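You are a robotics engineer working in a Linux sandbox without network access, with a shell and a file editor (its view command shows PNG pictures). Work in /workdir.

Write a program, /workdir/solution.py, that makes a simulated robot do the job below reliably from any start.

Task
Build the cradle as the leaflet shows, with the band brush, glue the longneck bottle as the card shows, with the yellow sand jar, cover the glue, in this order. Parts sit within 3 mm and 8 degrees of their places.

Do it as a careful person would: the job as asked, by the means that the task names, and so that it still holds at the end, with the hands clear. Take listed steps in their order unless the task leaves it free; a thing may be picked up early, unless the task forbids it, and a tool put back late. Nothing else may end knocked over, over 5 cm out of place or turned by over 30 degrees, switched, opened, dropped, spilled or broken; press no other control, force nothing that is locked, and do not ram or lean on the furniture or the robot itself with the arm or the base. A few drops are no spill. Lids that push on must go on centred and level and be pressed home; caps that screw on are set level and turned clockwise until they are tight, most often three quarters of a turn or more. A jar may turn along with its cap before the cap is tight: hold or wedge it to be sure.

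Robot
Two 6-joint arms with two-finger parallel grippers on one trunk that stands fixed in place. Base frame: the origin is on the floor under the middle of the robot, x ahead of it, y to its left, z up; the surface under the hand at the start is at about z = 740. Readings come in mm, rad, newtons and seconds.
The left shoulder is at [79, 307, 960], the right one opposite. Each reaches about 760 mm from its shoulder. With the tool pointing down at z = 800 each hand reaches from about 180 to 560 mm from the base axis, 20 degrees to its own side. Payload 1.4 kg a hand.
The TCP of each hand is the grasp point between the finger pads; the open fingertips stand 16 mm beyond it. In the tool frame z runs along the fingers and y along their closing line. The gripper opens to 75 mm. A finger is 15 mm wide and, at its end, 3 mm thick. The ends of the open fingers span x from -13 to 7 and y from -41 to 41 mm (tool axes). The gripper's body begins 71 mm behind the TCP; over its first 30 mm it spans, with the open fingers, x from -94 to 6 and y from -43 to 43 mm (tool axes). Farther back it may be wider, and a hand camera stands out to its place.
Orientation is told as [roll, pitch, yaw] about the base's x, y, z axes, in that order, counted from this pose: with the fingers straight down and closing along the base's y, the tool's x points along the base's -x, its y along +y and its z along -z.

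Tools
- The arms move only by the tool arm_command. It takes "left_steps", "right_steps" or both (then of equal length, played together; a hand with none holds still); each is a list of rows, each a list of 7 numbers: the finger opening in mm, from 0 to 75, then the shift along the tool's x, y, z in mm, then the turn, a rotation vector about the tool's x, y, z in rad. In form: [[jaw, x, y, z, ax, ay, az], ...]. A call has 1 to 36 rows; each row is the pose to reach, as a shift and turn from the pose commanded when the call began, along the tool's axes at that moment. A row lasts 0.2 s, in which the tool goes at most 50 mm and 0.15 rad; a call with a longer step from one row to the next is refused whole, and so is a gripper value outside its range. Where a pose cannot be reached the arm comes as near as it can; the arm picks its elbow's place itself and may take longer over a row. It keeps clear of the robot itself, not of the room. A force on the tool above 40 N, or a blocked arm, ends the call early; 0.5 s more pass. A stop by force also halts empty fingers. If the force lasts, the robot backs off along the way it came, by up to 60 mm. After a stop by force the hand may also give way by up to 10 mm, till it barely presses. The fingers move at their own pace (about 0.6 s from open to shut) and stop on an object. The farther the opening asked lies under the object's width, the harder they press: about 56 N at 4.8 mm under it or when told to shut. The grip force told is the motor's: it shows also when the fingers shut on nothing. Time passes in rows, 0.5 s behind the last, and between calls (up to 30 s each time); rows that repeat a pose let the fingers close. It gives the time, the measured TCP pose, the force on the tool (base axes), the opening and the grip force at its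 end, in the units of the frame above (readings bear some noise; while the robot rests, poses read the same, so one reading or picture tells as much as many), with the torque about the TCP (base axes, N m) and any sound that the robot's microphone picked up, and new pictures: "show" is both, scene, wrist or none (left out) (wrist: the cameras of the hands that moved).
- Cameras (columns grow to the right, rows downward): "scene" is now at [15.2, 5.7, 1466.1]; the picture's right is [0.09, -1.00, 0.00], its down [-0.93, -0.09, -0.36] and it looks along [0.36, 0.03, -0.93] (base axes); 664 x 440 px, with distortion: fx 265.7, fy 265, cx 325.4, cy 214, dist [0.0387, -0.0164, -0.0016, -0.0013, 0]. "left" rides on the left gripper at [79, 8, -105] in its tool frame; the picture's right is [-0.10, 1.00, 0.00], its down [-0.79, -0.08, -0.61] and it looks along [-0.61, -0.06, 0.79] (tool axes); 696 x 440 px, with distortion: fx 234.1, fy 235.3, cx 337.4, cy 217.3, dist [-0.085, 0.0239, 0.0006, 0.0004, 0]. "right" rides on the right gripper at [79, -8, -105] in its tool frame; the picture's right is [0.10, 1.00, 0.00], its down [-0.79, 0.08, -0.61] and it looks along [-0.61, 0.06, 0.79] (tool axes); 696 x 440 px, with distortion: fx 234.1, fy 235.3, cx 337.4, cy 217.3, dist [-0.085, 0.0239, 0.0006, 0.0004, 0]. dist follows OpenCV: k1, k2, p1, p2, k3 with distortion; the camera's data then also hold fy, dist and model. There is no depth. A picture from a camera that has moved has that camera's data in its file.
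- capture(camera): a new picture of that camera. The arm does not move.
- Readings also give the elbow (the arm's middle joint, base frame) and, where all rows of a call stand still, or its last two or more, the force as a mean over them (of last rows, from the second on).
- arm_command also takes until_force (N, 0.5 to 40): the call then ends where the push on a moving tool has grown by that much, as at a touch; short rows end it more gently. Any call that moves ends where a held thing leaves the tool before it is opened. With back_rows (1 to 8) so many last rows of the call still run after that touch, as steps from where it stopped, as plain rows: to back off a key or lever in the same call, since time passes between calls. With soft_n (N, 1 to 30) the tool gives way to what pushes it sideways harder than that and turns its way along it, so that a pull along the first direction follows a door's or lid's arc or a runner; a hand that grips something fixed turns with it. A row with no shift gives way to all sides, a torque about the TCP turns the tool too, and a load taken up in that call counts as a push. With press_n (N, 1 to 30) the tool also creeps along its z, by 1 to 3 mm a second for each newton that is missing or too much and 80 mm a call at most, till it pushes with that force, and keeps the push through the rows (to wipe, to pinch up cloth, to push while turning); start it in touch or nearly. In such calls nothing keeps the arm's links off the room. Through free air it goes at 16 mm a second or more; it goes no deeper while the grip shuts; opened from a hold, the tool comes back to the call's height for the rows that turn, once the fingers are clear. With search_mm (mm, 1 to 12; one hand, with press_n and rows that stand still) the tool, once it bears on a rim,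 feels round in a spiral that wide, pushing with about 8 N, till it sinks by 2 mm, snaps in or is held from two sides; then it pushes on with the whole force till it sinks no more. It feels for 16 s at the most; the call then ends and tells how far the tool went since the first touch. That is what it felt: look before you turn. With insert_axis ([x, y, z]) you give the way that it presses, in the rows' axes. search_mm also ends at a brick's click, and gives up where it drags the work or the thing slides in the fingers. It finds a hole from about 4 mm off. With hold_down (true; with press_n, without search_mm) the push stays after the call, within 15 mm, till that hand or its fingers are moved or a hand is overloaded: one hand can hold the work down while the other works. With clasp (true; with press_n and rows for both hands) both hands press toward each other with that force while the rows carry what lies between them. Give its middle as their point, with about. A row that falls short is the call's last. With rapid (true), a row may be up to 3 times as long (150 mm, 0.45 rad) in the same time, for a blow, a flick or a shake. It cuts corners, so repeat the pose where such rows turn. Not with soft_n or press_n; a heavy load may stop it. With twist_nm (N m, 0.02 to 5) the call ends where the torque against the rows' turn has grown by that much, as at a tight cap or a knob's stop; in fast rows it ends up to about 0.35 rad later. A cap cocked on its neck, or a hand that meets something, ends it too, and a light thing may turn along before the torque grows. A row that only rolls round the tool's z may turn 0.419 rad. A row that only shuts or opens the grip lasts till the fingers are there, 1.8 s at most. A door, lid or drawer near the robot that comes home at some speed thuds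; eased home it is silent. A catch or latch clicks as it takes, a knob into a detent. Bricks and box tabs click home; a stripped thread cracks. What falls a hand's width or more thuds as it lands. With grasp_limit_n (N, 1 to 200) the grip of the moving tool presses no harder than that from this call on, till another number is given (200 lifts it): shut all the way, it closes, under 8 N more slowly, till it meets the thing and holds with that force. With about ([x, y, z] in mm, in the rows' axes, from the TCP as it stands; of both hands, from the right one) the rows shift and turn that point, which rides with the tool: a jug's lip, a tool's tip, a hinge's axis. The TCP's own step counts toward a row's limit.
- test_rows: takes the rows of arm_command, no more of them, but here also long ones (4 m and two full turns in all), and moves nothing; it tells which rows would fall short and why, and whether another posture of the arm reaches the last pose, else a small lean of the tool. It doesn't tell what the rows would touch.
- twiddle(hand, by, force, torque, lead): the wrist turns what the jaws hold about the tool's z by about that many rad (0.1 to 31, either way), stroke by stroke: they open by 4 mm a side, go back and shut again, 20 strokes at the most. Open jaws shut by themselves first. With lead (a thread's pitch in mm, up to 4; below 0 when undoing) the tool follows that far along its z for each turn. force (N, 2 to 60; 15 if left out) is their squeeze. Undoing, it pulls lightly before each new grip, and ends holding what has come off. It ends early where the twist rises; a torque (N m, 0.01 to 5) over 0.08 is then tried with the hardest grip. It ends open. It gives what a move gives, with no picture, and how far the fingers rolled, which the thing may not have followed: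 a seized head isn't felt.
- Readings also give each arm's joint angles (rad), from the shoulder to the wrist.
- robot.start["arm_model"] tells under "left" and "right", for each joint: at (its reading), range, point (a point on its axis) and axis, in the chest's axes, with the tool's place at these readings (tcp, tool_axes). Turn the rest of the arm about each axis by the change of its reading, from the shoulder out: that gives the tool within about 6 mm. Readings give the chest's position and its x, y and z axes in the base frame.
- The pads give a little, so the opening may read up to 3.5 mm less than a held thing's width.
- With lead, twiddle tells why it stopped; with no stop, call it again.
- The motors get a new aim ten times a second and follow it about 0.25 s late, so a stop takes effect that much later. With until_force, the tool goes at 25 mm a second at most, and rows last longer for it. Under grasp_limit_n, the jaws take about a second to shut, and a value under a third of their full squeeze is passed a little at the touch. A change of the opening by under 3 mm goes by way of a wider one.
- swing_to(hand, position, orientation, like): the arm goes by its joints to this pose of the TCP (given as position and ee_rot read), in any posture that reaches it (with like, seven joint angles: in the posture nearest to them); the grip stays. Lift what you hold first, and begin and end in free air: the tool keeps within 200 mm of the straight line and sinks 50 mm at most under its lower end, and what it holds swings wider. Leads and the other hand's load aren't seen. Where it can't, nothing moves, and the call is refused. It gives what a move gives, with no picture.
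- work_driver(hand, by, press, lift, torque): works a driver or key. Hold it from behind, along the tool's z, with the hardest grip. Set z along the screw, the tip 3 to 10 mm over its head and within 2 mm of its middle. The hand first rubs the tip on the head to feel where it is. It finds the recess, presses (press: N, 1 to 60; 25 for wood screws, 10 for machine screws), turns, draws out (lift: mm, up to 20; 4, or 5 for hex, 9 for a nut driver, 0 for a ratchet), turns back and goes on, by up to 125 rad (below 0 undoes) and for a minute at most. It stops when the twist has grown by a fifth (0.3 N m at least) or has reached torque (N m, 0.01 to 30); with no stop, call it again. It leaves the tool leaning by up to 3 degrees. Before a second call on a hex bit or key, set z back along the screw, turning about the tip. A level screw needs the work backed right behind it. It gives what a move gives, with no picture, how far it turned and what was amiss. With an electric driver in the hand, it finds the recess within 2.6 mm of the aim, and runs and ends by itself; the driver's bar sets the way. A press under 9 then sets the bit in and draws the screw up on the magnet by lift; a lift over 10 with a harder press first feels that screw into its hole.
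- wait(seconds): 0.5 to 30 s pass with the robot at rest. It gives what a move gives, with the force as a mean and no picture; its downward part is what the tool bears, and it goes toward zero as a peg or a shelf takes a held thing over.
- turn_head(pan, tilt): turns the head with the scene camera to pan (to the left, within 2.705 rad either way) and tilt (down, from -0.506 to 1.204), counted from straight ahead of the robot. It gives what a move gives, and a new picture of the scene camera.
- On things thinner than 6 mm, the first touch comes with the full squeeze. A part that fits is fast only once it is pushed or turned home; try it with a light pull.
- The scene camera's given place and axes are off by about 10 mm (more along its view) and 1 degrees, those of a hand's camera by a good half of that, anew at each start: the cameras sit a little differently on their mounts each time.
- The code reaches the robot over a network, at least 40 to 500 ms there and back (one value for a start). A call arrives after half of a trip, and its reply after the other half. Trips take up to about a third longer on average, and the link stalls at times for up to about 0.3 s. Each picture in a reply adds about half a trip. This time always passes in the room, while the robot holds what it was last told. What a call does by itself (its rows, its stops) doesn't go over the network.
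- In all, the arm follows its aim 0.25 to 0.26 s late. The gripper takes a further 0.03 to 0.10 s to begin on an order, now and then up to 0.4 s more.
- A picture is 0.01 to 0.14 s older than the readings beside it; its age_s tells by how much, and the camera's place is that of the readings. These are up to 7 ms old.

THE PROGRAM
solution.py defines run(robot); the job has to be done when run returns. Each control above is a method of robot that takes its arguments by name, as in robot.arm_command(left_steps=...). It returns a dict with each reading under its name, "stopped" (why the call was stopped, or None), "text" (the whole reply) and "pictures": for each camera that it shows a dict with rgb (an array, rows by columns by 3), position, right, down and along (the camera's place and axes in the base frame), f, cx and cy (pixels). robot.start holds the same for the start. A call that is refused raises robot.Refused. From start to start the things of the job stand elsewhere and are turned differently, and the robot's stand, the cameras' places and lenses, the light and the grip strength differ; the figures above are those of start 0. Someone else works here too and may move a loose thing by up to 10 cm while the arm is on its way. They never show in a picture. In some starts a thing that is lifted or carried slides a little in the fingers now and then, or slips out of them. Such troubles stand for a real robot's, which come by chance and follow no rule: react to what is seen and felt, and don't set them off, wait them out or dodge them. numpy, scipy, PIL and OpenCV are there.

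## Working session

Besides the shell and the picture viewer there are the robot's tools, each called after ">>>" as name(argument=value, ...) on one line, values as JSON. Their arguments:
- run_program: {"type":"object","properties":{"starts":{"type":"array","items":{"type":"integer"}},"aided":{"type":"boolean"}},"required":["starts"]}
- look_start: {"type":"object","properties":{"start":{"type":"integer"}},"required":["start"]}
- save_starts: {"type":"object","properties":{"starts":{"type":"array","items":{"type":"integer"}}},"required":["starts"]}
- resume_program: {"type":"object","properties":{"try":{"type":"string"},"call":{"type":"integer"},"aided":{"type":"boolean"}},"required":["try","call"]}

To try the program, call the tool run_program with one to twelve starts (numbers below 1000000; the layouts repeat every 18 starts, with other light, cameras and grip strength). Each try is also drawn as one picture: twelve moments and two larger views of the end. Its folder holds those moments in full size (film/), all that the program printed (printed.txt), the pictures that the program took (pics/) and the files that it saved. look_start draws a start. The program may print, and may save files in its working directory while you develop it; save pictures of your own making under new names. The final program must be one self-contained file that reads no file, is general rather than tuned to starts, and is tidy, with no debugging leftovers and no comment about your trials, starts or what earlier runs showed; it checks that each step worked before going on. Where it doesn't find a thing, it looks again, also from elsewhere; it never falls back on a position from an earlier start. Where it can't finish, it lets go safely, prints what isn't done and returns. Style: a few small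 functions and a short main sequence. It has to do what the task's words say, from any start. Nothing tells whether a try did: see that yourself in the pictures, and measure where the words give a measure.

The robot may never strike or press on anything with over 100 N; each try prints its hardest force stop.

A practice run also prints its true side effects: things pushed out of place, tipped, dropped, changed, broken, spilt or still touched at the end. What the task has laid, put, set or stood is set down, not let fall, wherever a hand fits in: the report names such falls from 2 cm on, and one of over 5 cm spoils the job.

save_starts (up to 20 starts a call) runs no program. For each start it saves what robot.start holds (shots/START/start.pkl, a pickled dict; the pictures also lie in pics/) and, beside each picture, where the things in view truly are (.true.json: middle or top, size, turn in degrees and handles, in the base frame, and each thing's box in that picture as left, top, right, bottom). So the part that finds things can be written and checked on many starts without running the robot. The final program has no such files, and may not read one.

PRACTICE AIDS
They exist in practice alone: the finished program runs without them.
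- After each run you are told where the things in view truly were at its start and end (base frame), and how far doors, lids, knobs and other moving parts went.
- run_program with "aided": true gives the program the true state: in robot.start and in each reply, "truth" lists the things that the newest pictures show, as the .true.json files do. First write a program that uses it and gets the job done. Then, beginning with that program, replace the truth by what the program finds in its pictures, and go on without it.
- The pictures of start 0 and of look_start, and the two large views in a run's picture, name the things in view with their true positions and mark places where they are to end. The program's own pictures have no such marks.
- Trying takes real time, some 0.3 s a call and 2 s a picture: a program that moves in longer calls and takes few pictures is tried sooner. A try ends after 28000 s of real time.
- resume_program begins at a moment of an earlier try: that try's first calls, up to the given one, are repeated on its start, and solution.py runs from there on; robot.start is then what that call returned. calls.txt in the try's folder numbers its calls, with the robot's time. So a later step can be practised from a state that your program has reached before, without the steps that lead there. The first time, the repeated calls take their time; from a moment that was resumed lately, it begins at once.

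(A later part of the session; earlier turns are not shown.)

```bash
cd /workdir; cat src/i_build.py src/f_bench.py
```

```text
# ---------------------------------------------------------------- building the cradle

ROLLER_WAY = [shift(z=27), shift(-4, 0, 27) @ ry(6), shift(-4, 0, 19) @ ry(6), shift(1, 0, 19) @ ry(6), shift(1, 0, 15), shift(z=13.5)]
BOTTLE_WAY = [shift(4, 0, 22), shift(4, 0, 8), shift(2, 0, 6)]
BOTTLE_SEAT = shift(-128.6, 0, 53)
CRANK_SEAT = shift(213.3)
CRANK_PLACE = BOTTLE_SEAT @ CRANK_SEAT
CRANK_PLAY = np.array([2, 0.4, 0.4, 0.2, 0.005, 0.005])
BOTTLE_HOLDS = [grip for x in (30, 45, 60, 75, 90) for lean in (15, 25, 35)
                for grip in grips(shift(x), 60, [0], [-lean], ALL_ROUND, cost=(x + 40 - 2 * lean) / 12)]


def cradle_parts(bench):
    """The leaflet's steps 2 to 6: each part, its seat in the bed, and how it goes in."""
    return [(bench.cheeks[0], shift(-117.6, 0, -10), sink, (0, 34.5, 0)),
            (bench.cheeks[1], shift(-24.6, 0, -10), sink, (0, 34.5, 0)),
            (bench.rollers[1], shift(-71.1, -24, 19.7), lay, ROLLER_WAY),
            (bench.rollers[0], shift(-71.1, 24, 19.7), lay, ROLLER_WAY),
            (bench.pan, shift(42.1, 0, -10), sink, (31, 52, 0)),
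            (bench.stop, shift(-136.6, 0, -10), sink, (0, 15.5, 0)),
            (bench.fork, shift(89.1, 0, -10), sink, (0, 23.7, 0)),
            (bench.guard, shift(42.1, 62.1, -10) @ rz(90), sink, (0, 37, 0)),
            (bench.bottle, BOTTLE_SEAT, lay, BOTTLE_WAY)]


def on_table(bed):
    return shift(*bed.place[:2], TABLE + 16) @ rz(heading(bed.pose[:, 0]))


def bed_way(bench, arm, goal):
    """Poses of the held bed from where it is to the goal, as low over the table as the other things allow."""
    bed, space = arm.held, Space(arm, [bench.fixtures])
    start, rim = np.r_[bed.place[:2], heading(bed.pose[:, 0])], BED.points[BED.points[:, 2] < -1]
    turns = wrapped(heading(goal[:, 0]) - start[2])
    for attempt in range(1200):
        lift = (4, 20, 36, 52)[attempt // 300]
        corners = np.linspace(start, np.r_[goal[:2, 3], start[2] + turns - attempt % 2 * np.copysign(360, turns)], 5)
        corners[1:-1] += (RANDOM.normal(size=3) + 0.5 * RANDOM.normal(size=(3, 3))) * (40, 20, 15) * min(1, attempt % 300 / 40)
        corners[1:-1, 0] = np.maximum(corners[1:-1, 0], min(start[0], 305))
        poses = [shift(x, y, TABLE + 16 + lift) @ rz(yaw) for x, y, yaw in resample(corners, range(5), np.linspace(0, 4, 41))]
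        if all(arm.solve(pose @ inv(bed.local)) is not None and space.distances(apply(pose, rim)).min() > min(lift - 1, 8, step - 2)
               for step, pose in enumerate(poses[2:])):
            print('   bed way', attempt)  # DEBUG
            return poses
    raise NoWay("no room to turn the bed")


def bed_stage(bench):
    """The pose nearest to its site that the bed can be brought to in one grip."""
    bed, free = bench.bed, Space(bench.left, [bench.bed, bench.table])
    turns = wrapped(heading(bed.pose[:, 0]) - heading(bench.site[:, 0]))
    goals = [(0, bench.site)] + [(10 + 10 * abs(share - 0.5) + np.hypot(x, y) / 20, shift(x, y) @ bench.site @ rz(share * turns))
                                 for share in np.arange(0.2, 0.85, 0.1) for x in (-30, 0, 30) for y in (-30, 0, 30)]

    def strain(goal):
        return min(cheapest(*gripping(arm, bed, bed.grips, placing(arm, bed, goal[None], 45), 45))[0] for arm in bench.arms)

    return easiest([goal for goal in goals if room_at(bench, free, bed, goal[1]) > 3], strain, "turn the bed")


def move_bed(bench, goal):
    bed = bench.bed
    arm = fetch(bench, bed, [goal], 45)
    try:
        arm.slide(*[pose @ inv(bed.local) for pose in bed_way(bench, arm, goal)], pace=0.5)
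    finally:
        arm.press(on_table(bed) @ inv(bed.local), (0, 0, 0), -4 * UP)
        bed.assume(None, on_table(bed), spread(4, 0.05, 0.02, 2))
        bed.lost = True
        let_go(arm)
    if not arm.look().fit(bed):
        raise lose(bed)
    bed.lost = False


def sink(arm, bed, seat, half):
    """Sets the held part's foot, of this half size, into its slot: one corner first, then along to the slot's end, then down."""
    thing = arm.held
    camera, grip = apply(inv(thing.pose), [arm.camera.place, arm.tool.place])
    way = np.sign(np.where(abs(grip) > 25, -grip, camera) * half)
    corner, axes = way * half, (bed.pose @ seat)[:3, :3]
    slopes = way * 5 / (2 * np.array(half) - 5) / DEG
    tilt = shift(*corner) @ rx(-slopes[1]) @ ry(slopes[0]) @ shift(*-corner)

    def goal(height, inset=0, tilt=tilt):
        return bed.pose @ seat @ shift(*(height * UP - inset * way)) @ tilt @ inv(thing.local)

    def press(pose, forces, point, height):
        for force, shake in zip(forces, (None, 4 * axes[:, 0], 4 * axes[:, 0])):
            arm.press(pose, apply(thing.local, (0, 0, 0)), axes @ force, shake)
            print('   press', height, apply(inv(bed.pose @ seat) @ thing.pose, point) - point, rel(bed.pose @ seat, thing.pose))  # DEBUG
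            if apply(inv(bed.pose @ seat) @ thing.pose, point)[2] < height:
                break

    arm.slide(goal(17, 5))
    measure(arm, bed)
    arm.trim(goal(14, 5), apply(thing.local, corner))
    print('   trim', rel(goal(14, 5) @ thing.local, thing.pose))  # DEBUG
    press(goal(4, 5), [-1.5 * UP] * 2, corner, 7)
    press(goal(3, -1), [push * way - 1.5 * UP for push in (1.5, 2.3, 3.3)], np.zeros(3), 3.2 + 2.3 * way @ way)
    press(goal(0, 0, np.eye(4)), [push * way - 2.5 * UP for push in (0.5, 0.5, 2)], np.zeros(3), 2)


def lay(arm, bed, seat, way):
    """Lays the held round thing into its bearings, by way of these offsets along the bed's axes."""
    thing, middle = arm.held, seat[:3, 3]

    def goal(offset=np.eye(4)):
        return bed.pose @ shift(*middle) @ offset @ shift(*-middle) @ seat @ inv(thing.local)

    arm.slide(goal(way[0]))
    measure(arm, bed)
    arm.trim(goal(way[0]))
    arm.slide(*map(goal, way[1:]), pace=0.06)
    arm.trim(goal(way[-1]))
    print('   trim', rel(goal(way[-1]) @ thing.local, thing.pose))  # DEBUG
    arm.slide(goal(shift(0, 2.5 * np.sign(middle[1]), way[-1][2, 3] / 2)), goal(), pace=0.05)
    miss = apply(bed.pose, middle) - thing.place
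    if norm(miss) > 2.5:
        print('   miss', miss)  # DEBUG
        arm.press(goal(), (0, 0, 0), 1.5 * unit(miss))
    print('   down', rel(goal() @ thing.local, thing.pose))  # DEBUG


def sits(thing, seat, within):
    """Whether the thing's axis, or else its lower part, is this close to its seat."""
    points = thing.solid.points * ((1, 0, 0) if len(thing.twins) > 2 else (1, 1, 0.4))
    return norm(apply(thing.pose, points) - apply(seat, points), axis=1).mean() < within


def is_seen_seated(arm, bed, thing, seat):
    pictures = [arm.other.look(), arm.look()]
    thing.assume(bed, seat, spread(0.5, 0.3, 1, 0.5))
    refit(bed, pictures, spread(3, 0.1, 0.1, 1))
    return refit(thing, pictures, spread(3, 5, 4, 3), bed) and sits(thing, bed.pose @ seat, 3)


def set_part(bench, thing, seat, put, how):
    """Puts a part into its seat in the bed and checks that it sits, in doubt from a second side."""
    bed, lift = bench.bed, 55 if thing is bench.bottle else 38
    glance(bench)
    seats = seat @ thing.twins
    arm = fetch(bench, thing, bed.pose @ seats, lift)
    seat = bring(arm, bed, seats, shift(4, 0, lift))
    measure(arm, bed)
    put(arm, bed, seat, how)
    if not sits(thing, bed.pose @ seat, 6):
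        raise Trouble(f"the {thing.name} did not go home")
    release(arm, bed)
    if not is_seen_seated(arm, bed, thing, seat):
        print('   doubt', rel(bed.pose @ seat, thing.pose))  # DEBUG
        face(arm, thing)
        if not is_seen_seated(arm, bed, thing, seat):
            raise lose(thing)
    print('   sits', rel(bed.pose @ seat, thing.pose))  # DEBUG


def press_crank(arm, bottle, seat):
    """Pushes the held crank into the bottle, which the other hand holds against it; tells if it clicked and stayed."""
    crank, holder, axis = arm.held, arm.other, bottle.pose[:3, 0]
    tip, sounds = crank.local[:3, 3], ""

    def goal(out):
        return bottle.pose @ shift(out) @ seat @ inv(crank.local)

    arm.slide(goal(17), pace=0.06)
    arm.trim(goal(17), tip, axis, 0.5)
    print('   trim', rel(bottle.pose @ seat, crank.pose))  # DEBUG
    arm.slide(goal(4), pace=0.05)
    print('   in', rel(bottle.pose @ seat, crank.pose))  # DEBUG
    home, hold = arm.straight(goal(0), goal(0))[-1:] * 3, [holder.angles] * 3
    for force in np.arange(2, 13, 1.5):
        if (inv(bottle.pose @ seat) @ crank.pose)[0, 3] > 14 - force:
            break
        reply = arm.send(arm.steps(home, (tip, -force * axis)), holder.steps(hold, ((0, 0, 0), min(force, 8) * axis - 3 * UP)))
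        print('   push', force, rel(bottle.pose @ seat, crank.pose))  # DEBUG
        sounds += reply.get("heard") or ""
        if "snap" in sounds or reply["stopped"]:
            break
    sounds += arm.send(arm.steps([arm.angles] * 3), holder.steps([holder.angles] * 3)).get("heard") or ""
    return sounds.rfind("snap") > sounds.rfind("pop")


def plug_in(bench):
    """Brings the crank to the bottle's mouth and presses it in till it clicks."""
    bed, bottle, crank, seats = bench.bed, bench.bottle, bench.crank, CRANK_SEAT @ ROLLED
    glance(bench)
    arm = fetch(bench, crank, bottle.pose @ seats)
    seat = bring(arm, bottle, seats, shift(35))
    measure(arm, bed)
    arm.slide(bottle.pose @ shift(24) @ seat @ inv(crank.local))
    measure(arm, bed)
    grasp(arm.other, bottle, BOTTLE_HOLDS)
    for _ in range(3):
        measure(arm, bottle)
        if press_crank(arm, bottle, seat):
            break
        arm.slide(bottle.pose @ shift(24) @ seat @ inv(crank.local))
    else:
        raise Trouble("the crank did not click")
    crank.assume(bed, CRANK_PLACE @ rx(roll_of(inv(bed.pose) @ crank.pose)), CRANK_PLAY)
    let_go(arm)
    let_go(arm.other)
    if not refit(crank, [arm.look()], 2 * CRANK_PLAY):
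        raise lose(crank)


def set_crank(bench):
    bed, crank = bench.bed, bench.crank

    def place():
        return CRANK_PLACE @ rx(roll_of(inv(bed.pose) @ crank.pose))

    if bench.left.held or not sits(crank, bed.pose @ place(), 7):
        plug_in(bench)
    if not sits(crank, bed.pose @ place(), 7):
        raise lose(crank)
    crank.assume(bed, place(), CRANK_PLAY)
    bench.bottle.assume(crank, inv(CRANK_SEAT), spread(0.5, 0.3, 0.2, 0.2))
# ---------------------------------------------------------------- things and their grips

Grip = collections.namedtuple("Grip", "cost pose width opening")
ALONG, ACROSS, ALL_ROUND = (0, 180), (90, -90), range(0, 360, 10)
ONE_WAY, EITHER_WAY = [np.eye(4)], [np.eye(4), rz(180)]
ROLLED, SPUN = [rx(roll) for roll in ALL_ROUND], [rz(yaw) for yaw in ALL_ROUND]


def grips(place, width, yaws, pitches=range(-40, 41, 10), rolls=(0,), backs=(0,), play=16, cost=0):
    """Grips down the z axis of a place: rolled about a round thing's axis, pitched about the closing line, drawn back."""
    return [Grip(cost + (pitch / 35) ** 2 + (back - backs[0]) / 2, place @ rx(roll) @ rz(yaw) @ ry(pitch) @ shift(z=back) @ DOWN,
                 width, min(75, width + play)) for roll, yaw, pitch, back in itertools.product(rolls, yaws, pitches, backs)]


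def edge_grips(place, width, yaws, back):
    """Grips across a plate that lies on either face."""
    return [grip for side in (90, -90) for grip in grips(place @ ry(side), width, yaws, (-10, 0, 10), backs=(back, back + 2))]


def patch(colour, corner, opposite):
    """Points in a box of a thing that show this colour."""
    return colour, np.add(corner, RANDOM.random((20, 3)) * np.subtract(opposite, corner))


FLAT, LOOSE = spread(8, 0.05, 0.02, 5), spread(5, 7, 7, 6)
ON_FOOT_OR_FACE = [np.eye(4), shift(z=4) @ ry(90)]


class Thing(Frame):
    """A thing on the table.

    It lies in one of its `rests`, give or take `slack`, and looks the same in all its `twins` poses.
    Its `spare` grips only serve to get at a better one.  While it is `lost`, its place is a mere guess.
    """

    def __init__(self, room, name, solid, patches=(), grips=(), spare=(), rests=ONE_WAY, slack=LOOSE,
                 twins=EITHER_WAY, weight=0.2, middle=(0, 0, 0)):
        super().__init__(room, name, solid)
        self.patches, self.grips, self.spare, self.rests, self.slack = patches, grips, spare, rests, slack
        self.twins, self.weight, self.middle, self.lost = twins, weight, middle, False

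    def with_load(self):
        """The thing and all that it bears."""
        return [self] + [part for other in self.room.frames if other.parent is self for part in other.with_load()]


class Bench:
    """The robot, all things of the job, and how far the job has got."""

    def __init__(self, robot):
        self.robot, self.room = robot, Room()
        self.arms = self.left, self.right = Arm(robot, self.room, "left", 1), Arm(robot, self.room, "right", -1)
        self.left.other, self.right.other = self.right, self.left
        self.head, self.table_corners, self.site = Camera(self.room, "head"), None, None
        self.add_cradle_parts(functools.partial(Thing, self.room))
        self.add_other_things(functools.partial(Thing, self.room))
        self.knob_grip, self.jar_home, self.glued, self.sanded, self.tilt = None, None, [], [], 111
        self.pushes = np.array([(-0.9, 0, -1.5), (0.7, 0, -1.5)])

    @property
    def time(self):
        return max(arm.reply["time_s"] for arm in self.arms)

    def hands_for(self, thing):
        return {self.crank: [self.left], self.brush: [self.right], self.sand_jar: [self.right]}.get(thing, self.arms)

    def add_cradle_parts(self, thing):
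        steep = range(-30, 31, 15)
        self.bed = thing("bed", BED, [patch("brown", (-145, -68, 0), (145, 68, 0))],
                         grips(shift(-3.5, 0, 8), 30, ACROSS, range(-30, 31, 10), play=8),
                         rests=[shift(z=16)], slack=FLAT, twins=ONE_WAY, weight=4, middle=(-4, 0, -8))
        self.cheeks = [thing("cheek", CHEEK, [patch("wood", (0, -38, 10), (0, 38, 27))], grips(shift(z=31), 9, ACROSS),
                             [grip for y in (32, -32) for grip in edge_grips(shift(0, y, 21), 41.7, ACROSS, 12)],
                             ON_FOOT_OR_FACE) for _ in range(2)]
        self.rollers = [thing("roller", ROLLER, [patch("red", (-38, -5, 0), (38, 5, 0))],
                              grips(shift(), 22, ALONG, steep, ALL_ROUND, (3, 7, 10)), rests=[shift(z=11)],
                              twins=[way @ roll for way in EITHER_WAY for roll in ROLLED], weight=0.4) for _ in range(2)]
        self.pan = thing("pan", PAN, [patch("grey", (-25, -45, 15), (25, 45, 15))],
                         [grip for way in EITHER_WAY for grip in grips(way @ shift(30.4, 0, 22), 3, ACROSS, backs=(5,))
                          + grips(way @ shift(0, 51.4, 22), 3, ALONG, backs=(5,))], weight=0.4)
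        self.guard = thing("guard", GUARD, [patch("white", (0, -33, 20), (0, 33, 88))], grips(shift(z=72), 5, ACROSS),
                           edge_grips(shift(z=30), 74.2, ALONG, 14), ON_FOOT_OR_FACE)
        self.fork = thing("fork", FORK, [patch("wood", (0, -25, 12), (0, 25, 48))], grips(shift(z=42), 9, ACROSS),
                          edge_grips(shift(z=20), 59.6, ALONG, 12), ON_FOOT_OR_FACE)
        self.stop = thing("end stop", STOP, [patch("wood", (0, -19, 12), (0, 19, 46))], grips(shift(z=70), 10, ACROSS),
                          edge_grips(shift(z=30), 47.4, ALONG, 12), ON_FOOT_OR_FACE)
        self.bottle = thing("bottle", BOTTLE, [patch("green", (10, -12, 0), (150, 12, 0))],
                            grips(shift(90), 60, ALONG, (-15, 0, 15), ALL_ROUND) + grips(shift(90), 60, ALONG, (-30, 30), ALL_ROUND, cost=6),
                            rests=[shift(z=30)], twins=ROLLED, weight=2, middle=(95, 0, 0))
        by_collar = [grip for x, yaw, pitch, backs in ((24.5, 0, -15, (6, 9)), (27.4, 0, -30, (6, 9)),
                                                       (29.5, 180, -22, (8, 10.5)), (28, 180, -30, (8, 10.5)))
                     for grip in grips(shift(x), 23.6, [yaw], [pitch], ALL_ROUND, backs)]
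        otherwise = (grips(shift(63, 27.2), 13.6, [0], (0, 15, 30), ALL_ROUND, (0, 10))
                     + grips(shift(66, 27.2), 13.6, [180], (-15, -30, -45), ALL_ROUND, (11,), cost=4)
                     + [grip for roll in ROLLED for grip in grips(shift(24.2) @ roll, 48.3, ACROSS, [0], backs=(8,), cost=15)]
                     + grips(shift(26), 23.6, ALONG, (-45, -30, -15, 30, 45), ALL_ROUND, (8,), cost=15))
        self.crank = thing("crank", CRANK, [patch("red", (53, 25, 0), (70, 29, 0)), patch("wood", (43, 0, 0), (46, 30, 0)),
                                            patch("brown", (17, -6, 0), (38, 6, 0))],
                           by_collar, otherwise,
                           [shift(z=14) @ rx(roll) for roll in (-5, 185, 45, 135)] + [shift(z=7) @ ry(-40) @ rx(-90)],
                           np.array([5, 5, 6, 0.3, 0.2, 0.1]), ONE_WAY)

    def add_other_things(self, thing):
        self.brush = thing("brush", BRUSH, [patch("teal", (-48, 0, 0), (70, 0, 0))],
                           grips(shift(-6), 7.6, [0], [25], ALL_ROUND, (3, 14.5)), rests=[shift(z=4)], twins=ROLLED)
        self.glue_jar = thing("glue jar", GLUE_JAR, [patch("white", (-20, -20, 70), (20, 20, 80))], slack=FLAT, twins=SPUN)
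        self.sand_jar = thing("sand jar", SAND_JAR, [patch("yellow", (-15, -15, 0), (15, 15, 10))],
                              grips(shift(z=57), 45.6, ALL_ROUND, (50, 56)), grips(shift(z=60), 45.6, ALL_ROUND, (0, -25, -50)),
                              slack=FLAT, twins=SPUN, weight=1.3, middle=(0, 0, 30))
        self.parts_tray = thing("parts tray", tray(149.5), [patch("dark", (-120, -140, 6), (120, 40, 6))], slack=FLAT, twins=ONE_WAY)
        self.bottle_tray = thing("bottle tray", tray(80), [patch("dark", (-120, -72, 6), (120, -10, 6))], slack=FLAT, twins=ONE_WAY)
        self.leaflet = thing("leaflet", sign(210, 260, 30), [patch("white", (0.58 * z, -200, z), (0.58 * z, 200, z)) for z in (12, 250)])
        self.card = thing("card", sign(120, 208, 30), [patch("green", (0.58 * z, 30, z), (0.58 * z, 100, z)) for z in (32, 120)])
        self.fixtures = thing("fixtures", (block(-200, 155, -430, 430, 0, 897)
                                           + block(-200, 45, -100, 100, 0, 1600).see_through()).unmarked())
        self.table = thing("table", block(0, 2000, -2000, 2000, 0, TABLE).unmarked())
        self.fixtures.local = self.table.local = np.eye(4)
```

```bash
cd /workdir; ls runs | tail -3; cat dev/before.sh dev/tail.sh dev/ck.py dev/why.py; dev/before.sh 33 180 53 14; echo ------; dev/before.sh 33 165 602 40
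```

```text
033_start186
033_start189
033_start191
#!/bin/bash
# before.sh run start call N : N lines before the trouble at that call
/workdir/dev/tail.sh $1 $2 99999 | grep -B$4 "^ at .* call $3\$" | grep -v "^ at\|agreement" | cut -c1-${5:-125}
#!/bin/bash
# tail.sh run start pattern|N : compact log
f=$(ls -d /workdir/runs/$(printf %03d $1)_start$2)/out.txt
if [[ $3 =~ ^[0-9]+$ ]]; then grep -v '^ *[~^]\|^  File\|^Traceback\|^    [a-z]\|easiest\|stops so far.: .[0-9], the hardest at [0-9]* N.}' $f | tail -n $3; else sed -n "/$3/,${4:-\$}p" $f | grep -v '^ *[~^]\|^  File\|^Traceback\|^    [a-z]\|easiest\|stops so far.: .[0-9], the hardest at [0-9]* N.}'; fi | sed 's/  */ /g; s/\[ /[/g; s/\.0\b//g; s/\. / /g; s/-0\b\([^.]\)/0\1/g; s/ t=[0-9]*//; s/ moved//; s/truth/T/; s/np.float64//g' | cut -c1-230
def experiment(robot):
    "CK=run:start:call  STEPS=n"
    r,s,n=os.environ['CK'].split(':'); d=f'/workdir/runs/{int(r):03d}_start{s}'
    b=Bench(robot); restore(b,f'{d}/ck_{n}.pkl'); TRUTH['now']=[]; SPY._r.truth=[]
    for a in b.arms: a.rest()
    k=[l.split('[')[1].split()[0] for l in open(d+'/out.txt') if l.startswith('=====')].index(n)
    if os.environ.get('PRE'): exec(os.environ['PRE'],dict(globals(),b=b))
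    for st in job(b)[k:k+int(os.environ.get('STEPS',1))]:
        if not persist(b,*st[1:]): print('Not done'); break
def why(sp,pose,m=0.04):
    arm=sp.arm; a=unchain(inv(arm.foot.pose) @ pose @ inv(arm.tool.local))
    if a is None: return 'far'
    q=a-arm.joints.local
    if arm.leeway(a)<m: j=np.minimum(q-LOWEST,HIGHEST-q).argmin(); return f'j{j}={q[j]:.2f}'
    poses = sp.arm.foot.pose @ chain(a); balls = np.r_[link_balls(poses), balls_at(poses[-1], sp.balls)]
    apart = norm(balls[:, None, :3] - sp.others[:, :3], axis=2) - sp.others[:, 3] - sp.margins
    d=sp.distances(balls[:, :3])-balls[:,3]
    o=dict(sh=norm((poses[4] - poses[0])[:2, 3]) - 95,up=norm(balls[5:, None, :3] - np.linspace(*poses[1:3, :3, 3], 6), axis=2).min() - 75,other=(apart.min(1)-balls[:,3]).min(),thing=d.min())
    return ' '.join(f'{k}{v:.0f}'+(f'#{d.argmin()}' if k=='thing' else '') for k,v in o.items() if v<0) or f'ok({arm.leeway(a):.2f},{min(o.values()):.0f})'
 grip right sand jar 45.6 [0 0 60.] [0 0 -1.] [-0.5 0.87 0 ]
 fit45 [35] sand jar 1 0.91 [0.1 0.3 1.4 0.2 -0.1 0.5] T [-5.2 0.1 0 ]
 [36] arm_command {'right hand out of reach, approached as far as the arm can': "row 7 (row 7: the arm would meet the robot's
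 fit46 [38] sand jar 1 0.84 [-0.4 0.2 1.1 0.1 0 -0.2] T [-5.1 0.1 -0.1]
 short [-2.86 -0.58 -12.89]
 [40] arm_command {'right hand out of reach, approached as far as the arm can': "row 1 (row 1: the arm would meet the robot's
 [42] arm_command {'right hand out of reach, approached as far as the arm can': "row 1 (row 1: the arm would meet the robot's
 [44] arm_command {'right hand out of reach, approached as far as the arm can': "row 1 (row 1: the arm would meet the robot's
 [46] arm_command {'right hand out of reach, approached as far as the arm can': "row 1 (row 1: the arm would meet the robot's
 [48] arm_command {'right hand out of reach, approached as far as the arm can': "row 1 (row 1: the arm would meet the robot's
 [50] arm_command {'right hand out of reach, approached as far as the arm can': "row 1 (row 1: the arm would meet the robot's
 [52] arm_command {'right hand out of reach, approached as far as the arm can': "row 1 (row 1: the arm would meet the robot's
 short [-3.16 -0.65 -16.33]
Trouble: the sand jar stops the fingers
------
 stroke 180.7 [1.7 -1.5 1.9] [0.28 0.58 -1.5 ]
 follow [-3.26 0.28 1.19 80.15 -0.09 -0.41]
 stroke 157 [0 -0.8 2.2] [-1.8 0.06 -1.5 ]
 follow [-1.9 -0.21 1.73 67.22 0.08 -0.32]
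 stroke 180.7 [-0.7 -1.8 1.8] [0.36 0.6 -1.5 ]
 fit406 [545] bottle tray 1 0.85 [1.3 -1.2 -0.1 0 -0.1 0.4] T [-9.1 -5.1 0 ]
 fit407 [545] brush 1 0.70 [-0.1 0 0 0 0.1 0 ] T [-9.8 -2.7 -2.3]
 fit408 [545] brush 1 0.76 [0.1 0 -0.3 -0.1 1.6 0.2] T [-9.8 -2.5 -2 ]
===== pour_sand [552] cpu 129 wall 43.5
 costs {(-0.64): (1.2693775816816113), (-0.56): (-0.11582836980487876)} inf
 fit409 [557] sand jar 1 0.84 [-0.9 -1.3 -0.8 0 0 -0.7] T [-10.2 -1.2 0 ]
 fit410 [557] sand jar 1 0.84 [0 0.1 -0.2 0.1 0 -0.4] T [-10.2 -1.2 0 ]
 grip right sand jar 45.6 [0 0 60.] [0 0 -1.] [0.5 -0.87 0 ]
 fit411 [559] sand jar 1 0.88 [-0.3 0.1 0.2 0 0 -0.3] T [-10.1 -1.3 0 ]
 fit412 [561] sand jar 1 0.85 [-0.5 -0.4 0.5 0 0.1 0.2] T [-10 -1.3 0 ]
 short [0.86 -0.66 0.42]
 short [0.13 0.26 0.57]
 aside sand jar [289.25 -204.69 790.72] [290 -240 740.] 0 138.011076889
 fit413 [566] table 1 None FAIL [0 0 0 0 0 0.] T 
 fit414 [566] sand jar 1 0.82 [-0.7 0.3 -0.2 0.3 0.1 -0.1] T [-9.6 -2.9 0.2]
 fit415 [577] sand jar 1 0.96 [0.9 1.2 -0.8 0 0 0.7] T [-9.7 -0.5 -0.5]
 fit416 [577] sand jar 1 0.94 [0 0 -0.7 0 0 1.3] T [-9.7 -0.4 0 ]
 spot sand jar 0.89 [290 -242 740.] [-9.7 -0.4 0 ]
 fit417 [580] sand jar 1 0.77 [0.9 -0.9 1.5 -0.1 0 -0.1] T [-9.9 -0.1 0 ]
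 fit418 [580] sand jar 1 0.79 [-0.1 -0.1 0.4 -0.2 0 0.1] T [-9.8 -0.2 -0.1]
 grip right sand jar 45.6 [0 0 57.] [0.64 -0.53 -0.56] [0.43 -0.36 0.83]
 [581] arm_command {'right hand out of reach, approached as far as the arm can': "row 1 (row 1: the arm would meet the robot'
Trouble: the right arm fell short
 costs {(-0.64): (1.2684153873429969), (-0.56): (-0.11577970902729495)} 3.8432314109533294
 fit419 [590] sand jar 1 0.85 [0.4 -0.5 1.2 -0.2 -0.1 0 ] T [-9.8 -0.2 -0.1]
 fit420 [590] sand jar 1 0.85 [0 -0.2 0.3 -0.2 0 0 ] T [-9.8 -0.2 -0.2]
 grip right sand jar 45.6 [0 0 57.] [0.64 -0.53 -0.56] [0.43 -0.36 0.83]
 fit421 [592] sand jar 1 0.88 [-0.1 -1.3 1.6 -0.3 0 -0.1] T [-9.6 -0.1 -0.3]
 fit422 [594] sand jar 1 0.84 [-0.2 -1 1.3 -0.1 0.1 -0.1] T [-8.5 0 -0.3]
 short [-6.73 -8.6 -15.22]
 short [-4.25 -7.71 -17.37]
Trouble: the sand jar stops the fingers
```

```bash
cd /workdir; grep "^ *\[36\]\|^ *\[40\]" runs/033_start180/out.txt | cut -c1-700; echo; grep "^ *\[581\]" runs/033_start165/out.txt | cut -c1-1200; grep -h -o "the arm would meet[^\"]*\|would meet[^\"]*" runs/03[0-3]_*/out.txt | cut -c1-100 | sed 's/[0-9]\+/N/g' | sort | uniq -c | sort -rn | head; cat src/d_arm.py
```

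```text
     63 the arm would meet the robot's body; short by N.N mm and N.N rad)
     22 the arm would meet the other arm; short by N.N mm and N.N rad)'}
     16 the arm would meet the other arm; short by N.N mm and N.N rad)', 'right hand out of reach, approa
      9 the arm would meet the other arm; short by N.N mm and N.N rad)', 'stops so far': N}
      7 the arm would meet the other arm; short by N.N mm and N.N rad)', 'right hand out of reach, approac
      1 the arm would meet the other arm; short by N.N mm and N.N rad)', 'stops so far': N, 'stopped in 

# ---------------------------------------------------------------- the arms

LINKS = [shift(*link) for link in ((0, 0, 60), (20, 0, 0), (0, 0, 264), (245, 0, 60), (0, 0, -74), (0, 0, 0))]
AXES = (2, 1, 1, 1, 0, 2)
DOWN = ry(180)
UP = np.array([0, 0, 1.0])
WRIST = np.arange(6) > 2
FLANGE = shift(-44, 0, -166.3) @ DOWN
LOWEST = np.array([-2.5, -1.536, -1.15, -3.107, -1.536, -2.059])
HIGHEST = np.array([2.5, 2.059, 1.483, -0.035, 1.536, 2.059])
BACKLASH = np.array([4.7, 1.3, 1.3, 1.3, 1.3, 1.3]) / 1000
FRICTION = np.array([(4.3, 21, 12, 14, 15, 13), (4, 28, 20, 14, 15, 13)]) / 1000
STIFFNESS = np.array([80, 80, 80, 10, 10, 10]) * 1000.0
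CAMERA_MOUNTS = {"left": (79, 8, -105, -0.497, -0.5475, 1.602), "right": (79, -8, -105, -0.5335, -0.4837, 1.4157)}
PASSING_ERROR = spread(0.9, 0.8, 0.15, 0.15)


def chain(angles):
    """The poses of the six joints and of the tool, from the arm's foot."""
    poses = [np.eye(4)]
    for link, axis, angle in zip(LINKS, AXES, angles):
        poses.append(poses[-1] @ link @ turn(axis, angle))
    return np.array(poses[1:] + [poses[-1] @ FLANGE])


def unchain(pose):
    """The joint angles that give the tool this pose, or None if it is too far."""
    wrist = inv(LINKS[0]) @ pose @ inv(FLANGE)
    swing = np.arctan2(wrist[1, 3], wrist[0, 3])
    wrist = turn(2, -swing) @ wrist
    pitch = np.arctan2(wrist[0, 2], wrist[2, 2])
    x, z = wrist[0, 3] - 20 + 74 * np.sin(pitch), wrist[2, 3] + 74 * np.cos(pitch)
    upper, fore = 264, np.hypot(245, 60)
    cosine = (x * x + z * z - upper ** 2 - fore ** 2) / (2 * upper * fore)
    if abs(cosine) > 1:
        return None
    bend = np.arccos(cosine)
    shoulder, elbow = np.arctan2(x, z) - np.arctan2(fore * np.sin(bend), upper + fore * cosine), bend - np.arctan2(245, 60)
    return np.array([swing, shoulder, elbow, pitch - shoulder - elbow,
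                     -np.arcsin(np.clip(wrist[1, 2], -1, 1)), np.arctan2(wrist[1, 0], wrist[1, 1])])


def rows_needed(way):
    """How many rows each step between these joint angles takes at full speed."""
    poses = np.array([chain(angles)[-1] for angles in way])
    turns = np.arccos(np.clip(((poses[1:, :3, :3] * poses[:-1, :3, :3]).sum((1, 2)) - 1) / 2, -1, 1))
    return np.max([norm(np.diff(poses[:, :3, 3], axis=0), axis=1) / 48, turns / 0.145,
                   abs(np.diff(way, axis=0)).max(1) / 0.25], 0) + 1e-9


def resample(way, marks, wanted):
    return np.array([np.interp(wanted, marks, joint) for joint in np.transpose(way)]).T


def paced(way, pace):
    """The way's joint angles row by row, easing in and out."""
    marks = np.r_[0, rows_needed(way).cumsum()]
    row = np.arange(int(marks[-1] / pace + min(3.0, 1 + 3 * marks[-1] / pace)))
    steps = np.minimum(1, np.minimum(0.5 * (row + 1), 0.33 * (row[::-1] + 1)))
    return resample(way, marks, marks[-1] * steps.cumsum() / steps.sum())


class Joints(Frame):
    """The end of an arm; its `local` holds the errors of the joints' readings."""

    readings = np.zeros(6)

    @property
    def pose(self):
        return self.parent.pose @ chain(self.readings + self.local)[-1]

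    def correct(self, change):
        self.local = self.local + change

    def own_twists(self, angles=None):
        poses = self.parent.pose @ chain(self.readings + self.local if angles is None else angles)
        axes = poses[range(6), :3, AXES]
        return np.c_[np.cross(poses[:6, :3, 3], axes), axes].T


class Arm:
    """Moves to true poses: it allows for the errors of the readings, for backlash, friction and load.

    Its `haven` is the pose in free air from which its present work began, its `sweep` the postures kept free for it.
    """

    def __init__(self, robot, room, name, side):
        self.robot, self.name, self.side = robot, name, side
        self.foot, self.joints = Frame(room, "foot"), Joints(room, "joints")
        self.tool, self.camera = Frame(room, "gripper"), Camera(room, "camera")
        self.foot.assume(None, shift(60, 300 * side, 900) @ turn(1, -0.018), (10, 3, 4, 0.004, 0.007, 0.002))
        self.joints.assume(self.foot, np.array([0, 0, 0.01, 0, 0, 0]), (0.008, 0.008, 0.01, 0.05, 0.03, 0.04))
        self.tool.assume(self.joints, np.eye(4), PASSING_ERROR)
        self.camera.assume(self.tool, from_step(CAMERA_MOUNTS[name]), spread(3, 7, 0.5, 0.5))
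        self.friction, self.held, self.haven, self.sweep = FRICTION.copy(), None, None, []
        self.note(robot.start, None)
        self.aim, self.jaw = self.motors, 75

    @property
    def angles(self):
        return self.joints.readings + self.joints.local

    def note(self, reply, rests):
        """Takes in the readings; `rests` are the joints' readings where each last turned back."""
        q, side = reply[self.name + "_joint angles"], self.side
        self.motors = np.array([-side * q[0], q[1], q[3] - np.pi / 2, q[4] - np.pi / 2, side * (q[5] - np.pi / 2), side * q[6]])
        readings = self.motors if rests is None else np.clip(rests, self.motors - BACKLASH, self.motors + BACKLASH)
        self.tool.fade(np.exp(-0.08 - norm(readings - self.joints.readings) / 0.3), PASSING_ERROR)
        self.joints.readings, self.reply = readings, reply
        self.opening = reply[self.name + "_gripper_width"]
        self.tool.solid = gripper(self.opening)

    def solve(self, pose, margin=0.04):
        """The true joint angles for a pose of the tool, or None if it is out of reach."""
        angles = unchain(inv(self.foot.pose) @ pose @ inv(self.tool.local))
        return angles if angles is not None and self.leeway(angles) > margin else None

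    def leeway(self, angles):
        motors = angles - self.joints.local
        return min((motors - LOWEST).min(), (HIGHEST - motors).min())

    def give(self, angles, push):
        """How far the joints yield to the held thing's weight and to a push (a point of the tool and a force)."""
        loads = [push] if push else []
        if self.held:
            loads.append((apply(self.held.local, self.held.middle), (0, 0, self.held.weight)))
        twists, pose = self.joints.own_twists(angles), self.foot.pose @ chain(angles)[-1]
        return sum((np.r_[force, np.cross(apply(pose, point), force)] for point, force in loads), np.zeros(6)) @ twists / STIFFNESS

    def steps(self, way, push=None):
        """The rows that lead the joints along a way of true angles."""
        at, self.rests, self.sense, aims = self.joints.readings, self.joints.readings, np.zeros(6), [self.aim]
        for angles, ahead in zip(way, np.r_[way[1:], way[-1:]]):
            wanted = angles - self.joints.local + 0.6 * (ahead - angles) * WRIST
            moves = abs(wanted - at) > (0.001, 0.0015, 0.0015, 0.0005, 0.0005, 0.002)
            sense = np.where(moves, np.sign(wanted - at), self.sense)
            self.rests, self.sense, at = np.where(sense != self.sense, at, self.rests), sense, np.where(moves, wanted, at)
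            friction = np.where(sense > 0, *self.friction)
            friction[1] += 6.5e-5 * (norm(chain(angles)[4, :2, 3]) - 400)
            self.wanted = at + sense * BACKLASH
            aims.append(self.wanted + sense * friction + self.give(angles, push))
        marks = np.r_[0, np.ceil(rows_needed(aims)).cumsum()]
        return np.clip(resample(aims, marks, np.arange(marks[-1]) + 1), LOWEST + 0.005, HIGHEST - 0.005)

    def rows(self, aims):
        origin = inv(chain(self.aim)[-1])
        return [[float(self.jaw), *to_step(origin @ chain(aim)[-1]).tolist()] for aim in aims]

    def send(self, aims, beside=None, **options):
        """Plays the motors' aims, and beside them those for the other arm."""
        plans = {self: aims} if beside is None else {self: aims, self.other: beside}
        rows = np.arange(max(map(len, plans.values())))
        for part in np.split(rows, rows[36::36]):
            parts = {arm: np.take(plan, part, 0, mode="clip") for arm, plan in plans.items()}
            reply = self.robot.arm_command(**{arm.name + "_steps": arm.rows(parts[arm]) for arm in plans}, **options)
            for arm in plans:
                arm.aim = parts[arm][-1]
                arm.note(reply, arm.rests)
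            if reply["stopped"] or "out of reach" in reply["text"]:
                for arm in plans:
                    arm.regain()
                break
        for arm in plans:
            arm.rests = arm.joints.readings
        return reply

    def regain(self):
        """After a call that ended by itself, aims the motors at where they stand."""
        self.aim = np.clip(self.motors, LOWEST + 0.005, HIGHEST - 0.005)
        pose = shift(60, 300 * self.side, 900) @ chain(self.aim)[-1] @ DOWN
        angles = Rotation.from_matrix(pose[:3, :3]).as_euler("xyz")
        with contextlib.suppress(self.robot.Refused):
            self.note(self.robot.swing_to(hand=self.name, position=pose[:3, 3].tolist(), orientation=angles.tolist()), self.rests)

    def follow(self, way, pace=0.8):
        """Moves through free air, and learns the friction from how far the joints fall short."""
        reply = self.send(self.steps(paced([self.angles, *way], pace)))
        if reply["stopped"] or abs(self.wanted - self.motors).max() > 0.1:
            raise Trouble(reply["stopped"] or f"the {self.name} arm fell short")
        short = np.clip(self.sense * (self.wanted - self.motors), -0.005, 0.005)
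        self.friction = np.clip(self.friction + 0.2 * short * [self.sense > 0, self.sense < 0], 0.5 * FRICTION, 1.5 * FRICTION)

    def straight(self, start, goal, margin=0.01):
        step = to_step(inv(start) @ goal)
        shares = np.linspace(0, 1, int(norm(step[:3]) / 10 + norm(step[3:]) / 0.08) + 2)[1:]
        way = [self.solve(start @ from_step(step * share), margin) for share in shares]
        if any(angles is None for angles in way):
            raise NoWay(f"a place is out of the {self.name} arm's reach")
        return way

    def slide(self, *goals, pace=0.25, margin=0.01):
        """Moves the tool in straight lines."""
        poses = [self.tool.pose, *goals]
        self.follow(sum((self.straight(a, b, margin) for a, b in zip(poses, goals)), []), pace)

    def slopes(self, point):
        """How each joint moves a point of the tool and turns the tool."""
        twists = self.joints.own_twists()
        return np.r_[twists[:3] + np.cross(twists[3:].T, apply(self.tool.pose, point)).T, twists[3:]]

    def trim(self, goal, point=(0, 0, 0), loose=UP, within=0.6):
        """Brings a point of the tool close to its place (less so along `loose`), with the wrist alone where that will do."""
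        weight = np.diag([1.0, 1, 1, 12, 12, 45]) - 0.75 * np.pad(np.outer(loose, loose), (0, 3))
        for _ in range(3):
            pose, slopes = self.tool.pose, weight @ self.slopes(point) * WRIST
            miss = weight @ np.r_[apply(goal, point) - apply(pose, point), to_step(goal @ inv(pose))[3:]]
            change = np.linalg.pinv(slopes) @ miss
            if norm(miss - slopes @ change) > 1.3 * within:
                self.slide(goal)
            elif norm(slopes @ change) > within:
                self.follow([self.angles + change])
            else:
                return

    def press(self, goal, point, force, shake=None, pace=0.06):
        """Moves into touch and pushes with a force; then the wrist may shake the point to and fro."""
        way = paced([self.angles, *self.straight(self.tool.pose, goal)], pace)
        if shake is not None:
            phase = np.linspace(0, 5 * np.pi, 16)
            moves = np.c_[np.outer(np.sin(phase), shake[:2]), 0.015 * np.sin(0.8 * phase)] * np.linspace(0.3, 1, 16)[:, None]
            way = np.r_[way, way[-1] + moves @ np.linalg.pinv(self.slopes(point)[[0, 1, 5]] * WRIST).T]
        reply = self.send(self.steps(way, (point, force)))
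        self.tool.doubt(spread(1.5, 1, 0.3, 0.3))
        return reply

    def rest(self, rows=1, **options):
        self.rests = self.joints.readings
        return self.send([self.aim] * rows, **options)

    def grip(self, opening, **options):
        self.jaw = opening
        self.rest(**options)

    def look(self):
        return Picture(self.camera, self.rest(show="wrist")["pictures"][self.name])
```

```bash
cd /workdir; grep -H "would meet" runs/03[0-3]_*/out.txt | sed 's/runs\///; s/\/out.txt//' | awk '{k=$1; c[k]++; if (c[k]<=2) print}' | cut -c1-420; echo; grep "581\]" runs/033_start165/out.txt | cut -c1-1500
```

```text
030_start128:   [84 t=248] arm_command {'right hand out of reach, approached as far as the arm can': "row 14 (row 14: the arm would meet the robot's body; short by 24.0 mm and 0.14 rad)"}
030_start129:   [149 t=381] arm_command {'right hand out of reach, approached as far as the arm can': "row 13 (row 13: the arm would meet the robot's body; short by 3.0 mm and 0.017 rad)"}
030_start129:   [378 t=829] arm_command {'left hand out of reach, approached as far as the arm can': 'row 4 (row 4: the arm would meet the other arm; short by 4.0 mm and 0.0 rad)'}
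030_start130:   [117 t=323] arm_command {'right hand out of reach, approached as far as the arm can': "row 12 (row 12: the arm would meet the robot's body; short by 12.0 mm and 0.07 rad)"}
030_start130:   [127 t=338] arm_command {'right hand out of reach, approached as far as the arm can': "row 12 (row 12: the arm would meet the robot's body; short by 4.0 mm and 0.017 rad)"}
030_start135:   [486 t=1240] arm_command {'left hand out of reach, approached as far as the arm can': 'row 1 (row 1: the arm would meet the other arm; short by 16.0 mm and 0.07 rad)', 'right hand out of reach, approached as far as the arm can': 'row 1 (row 1: the arm would meet the other arm; short by 9.0 mm and 0.035 rad)', 'stops so far': 1}
030_start135:   [489 t=1244] arm_command {'stopped': 'stopped in row 2 (left hand): the arm was blocked (arm near the other arm); the commanded pose is now the measured one', 'left hand out of reach, approached as far as the arm can': 'row 1 (row 1: the arm would meet the other arm; short by 12.0 mm and 0.052 rad)', 'right hand out of reach, approached as far as the arm can': 'row 1 (row 1: the arm would meet the oth
030_start142:   [139 t=385] arm_command {'left hand out of reach, approached as far as the arm can': "row 19 (row 19: the arm would meet the robot's body; short by 12.0 mm and 0.017 rad)"}
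030_start142:   [148 t=407] arm_command {'right hand out of reach, approached as far as the arm can': "row 11 (row 11: the arm would meet the robot's body; short by 16.0 mm and 0.087 rad)"}
031_start144:   [230 t=526] arm_command {'right hand out of reach, approached as far as the arm can': "row 16 (row 16: the arm would meet the robot's body; short by 8.0 mm and 0.035 rad)"}
031_start144:   [240 t=542] arm_command {'right hand out of reach, approached as far as the arm can': "row 13 (row 13: the arm would meet the robot's body; short by 3.0 mm and 0.017 rad)"}
031_start145:   [147 t=370] arm_command {'right hand out of reach, approached as far as the arm can': "row 17 (row 17: the arm would meet the robot's body; short by 17.0 mm and 0.087 rad)"}
031_start145:   [157 t=388] arm_command {'right hand out of reach, approached as far as the arm can': "row 12 (row 12: the arm would meet the robot's body; short by 13.0 mm and 0.07 rad)"}
031_start147:   [261 t=672] arm_command {'right hand out of reach, approached as far as the arm can': "row 11 (row 11: the arm would meet the robot's body; short by 9.0 mm and 0.035 rad)"}
031_start152:   [123 t=277] arm_command {'left hand out of reach, approached as far as the arm can': "row 6 (row 6: the arm would meet the robot's body; short by 4.0 mm and 0.0 rad)"}
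032_start161:   [543 t=1212] arm_command {'right hand out of reach, approached as far as the arm can': "row 21 (row 21: the arm would meet the robot's body; short by 3.0 mm and 0.017 rad)", 'stops so far': 1}
032_start161:   [546 t=1216] arm_command {'right hand out of reach, approached as far as the arm can': "row 3 (row 3: the arm would meet the robot's body; short by 5.0 mm and 0.017 rad)", 'stops so far': 1}
032_start165:   [168 t=399] arm_command {'left hand out of reach, approached as far as the arm can': "row 12 (row 12: the arm would meet the robot's body; short by 14.0 mm and 0.035 rad)"}
032_start165:   [598 t=1302] arm_command {'right hand out of reach, approached as far as the arm can': 'row 1 (row 1: the arm would meet the other arm; short by 8.0 mm and 0.052 rad)'}
033_start160:   [138 t=345] arm_command {'left hand out of reach, approached as far as the arm can': "row 11 (row 11: the arm would meet the robot's body; short by 7.0 mm and 0.017 rad)"}
033_start165:   [170 t=423] arm_command {'left hand out of reach, approached as far as the arm can': "row 14 (row 14: the arm would meet the robot's body; short by 12.0 mm and 0.035 rad)"}
033_start165:   [581 t=1267] arm_command {'right hand out of reach, approached as far as the arm can': "row 1 (row 1: the arm would meet the robot's body; short by 22.0 mm and 0.122 rad)"}
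033_start180:   [36 t=127] arm_command {'right hand out of reach, approached as far as the arm can': "row 7 (row 7: the arm would meet the robot's body; short by 11.0 mm and 0.017 rad)"}
033_start180:   [40 t=132] arm_command {'right hand out of reach, approached as far as the arm can': "row 1 (row 1: the arm would meet the robot's body; short by 13.0 mm and 0.017 rad)"}
```

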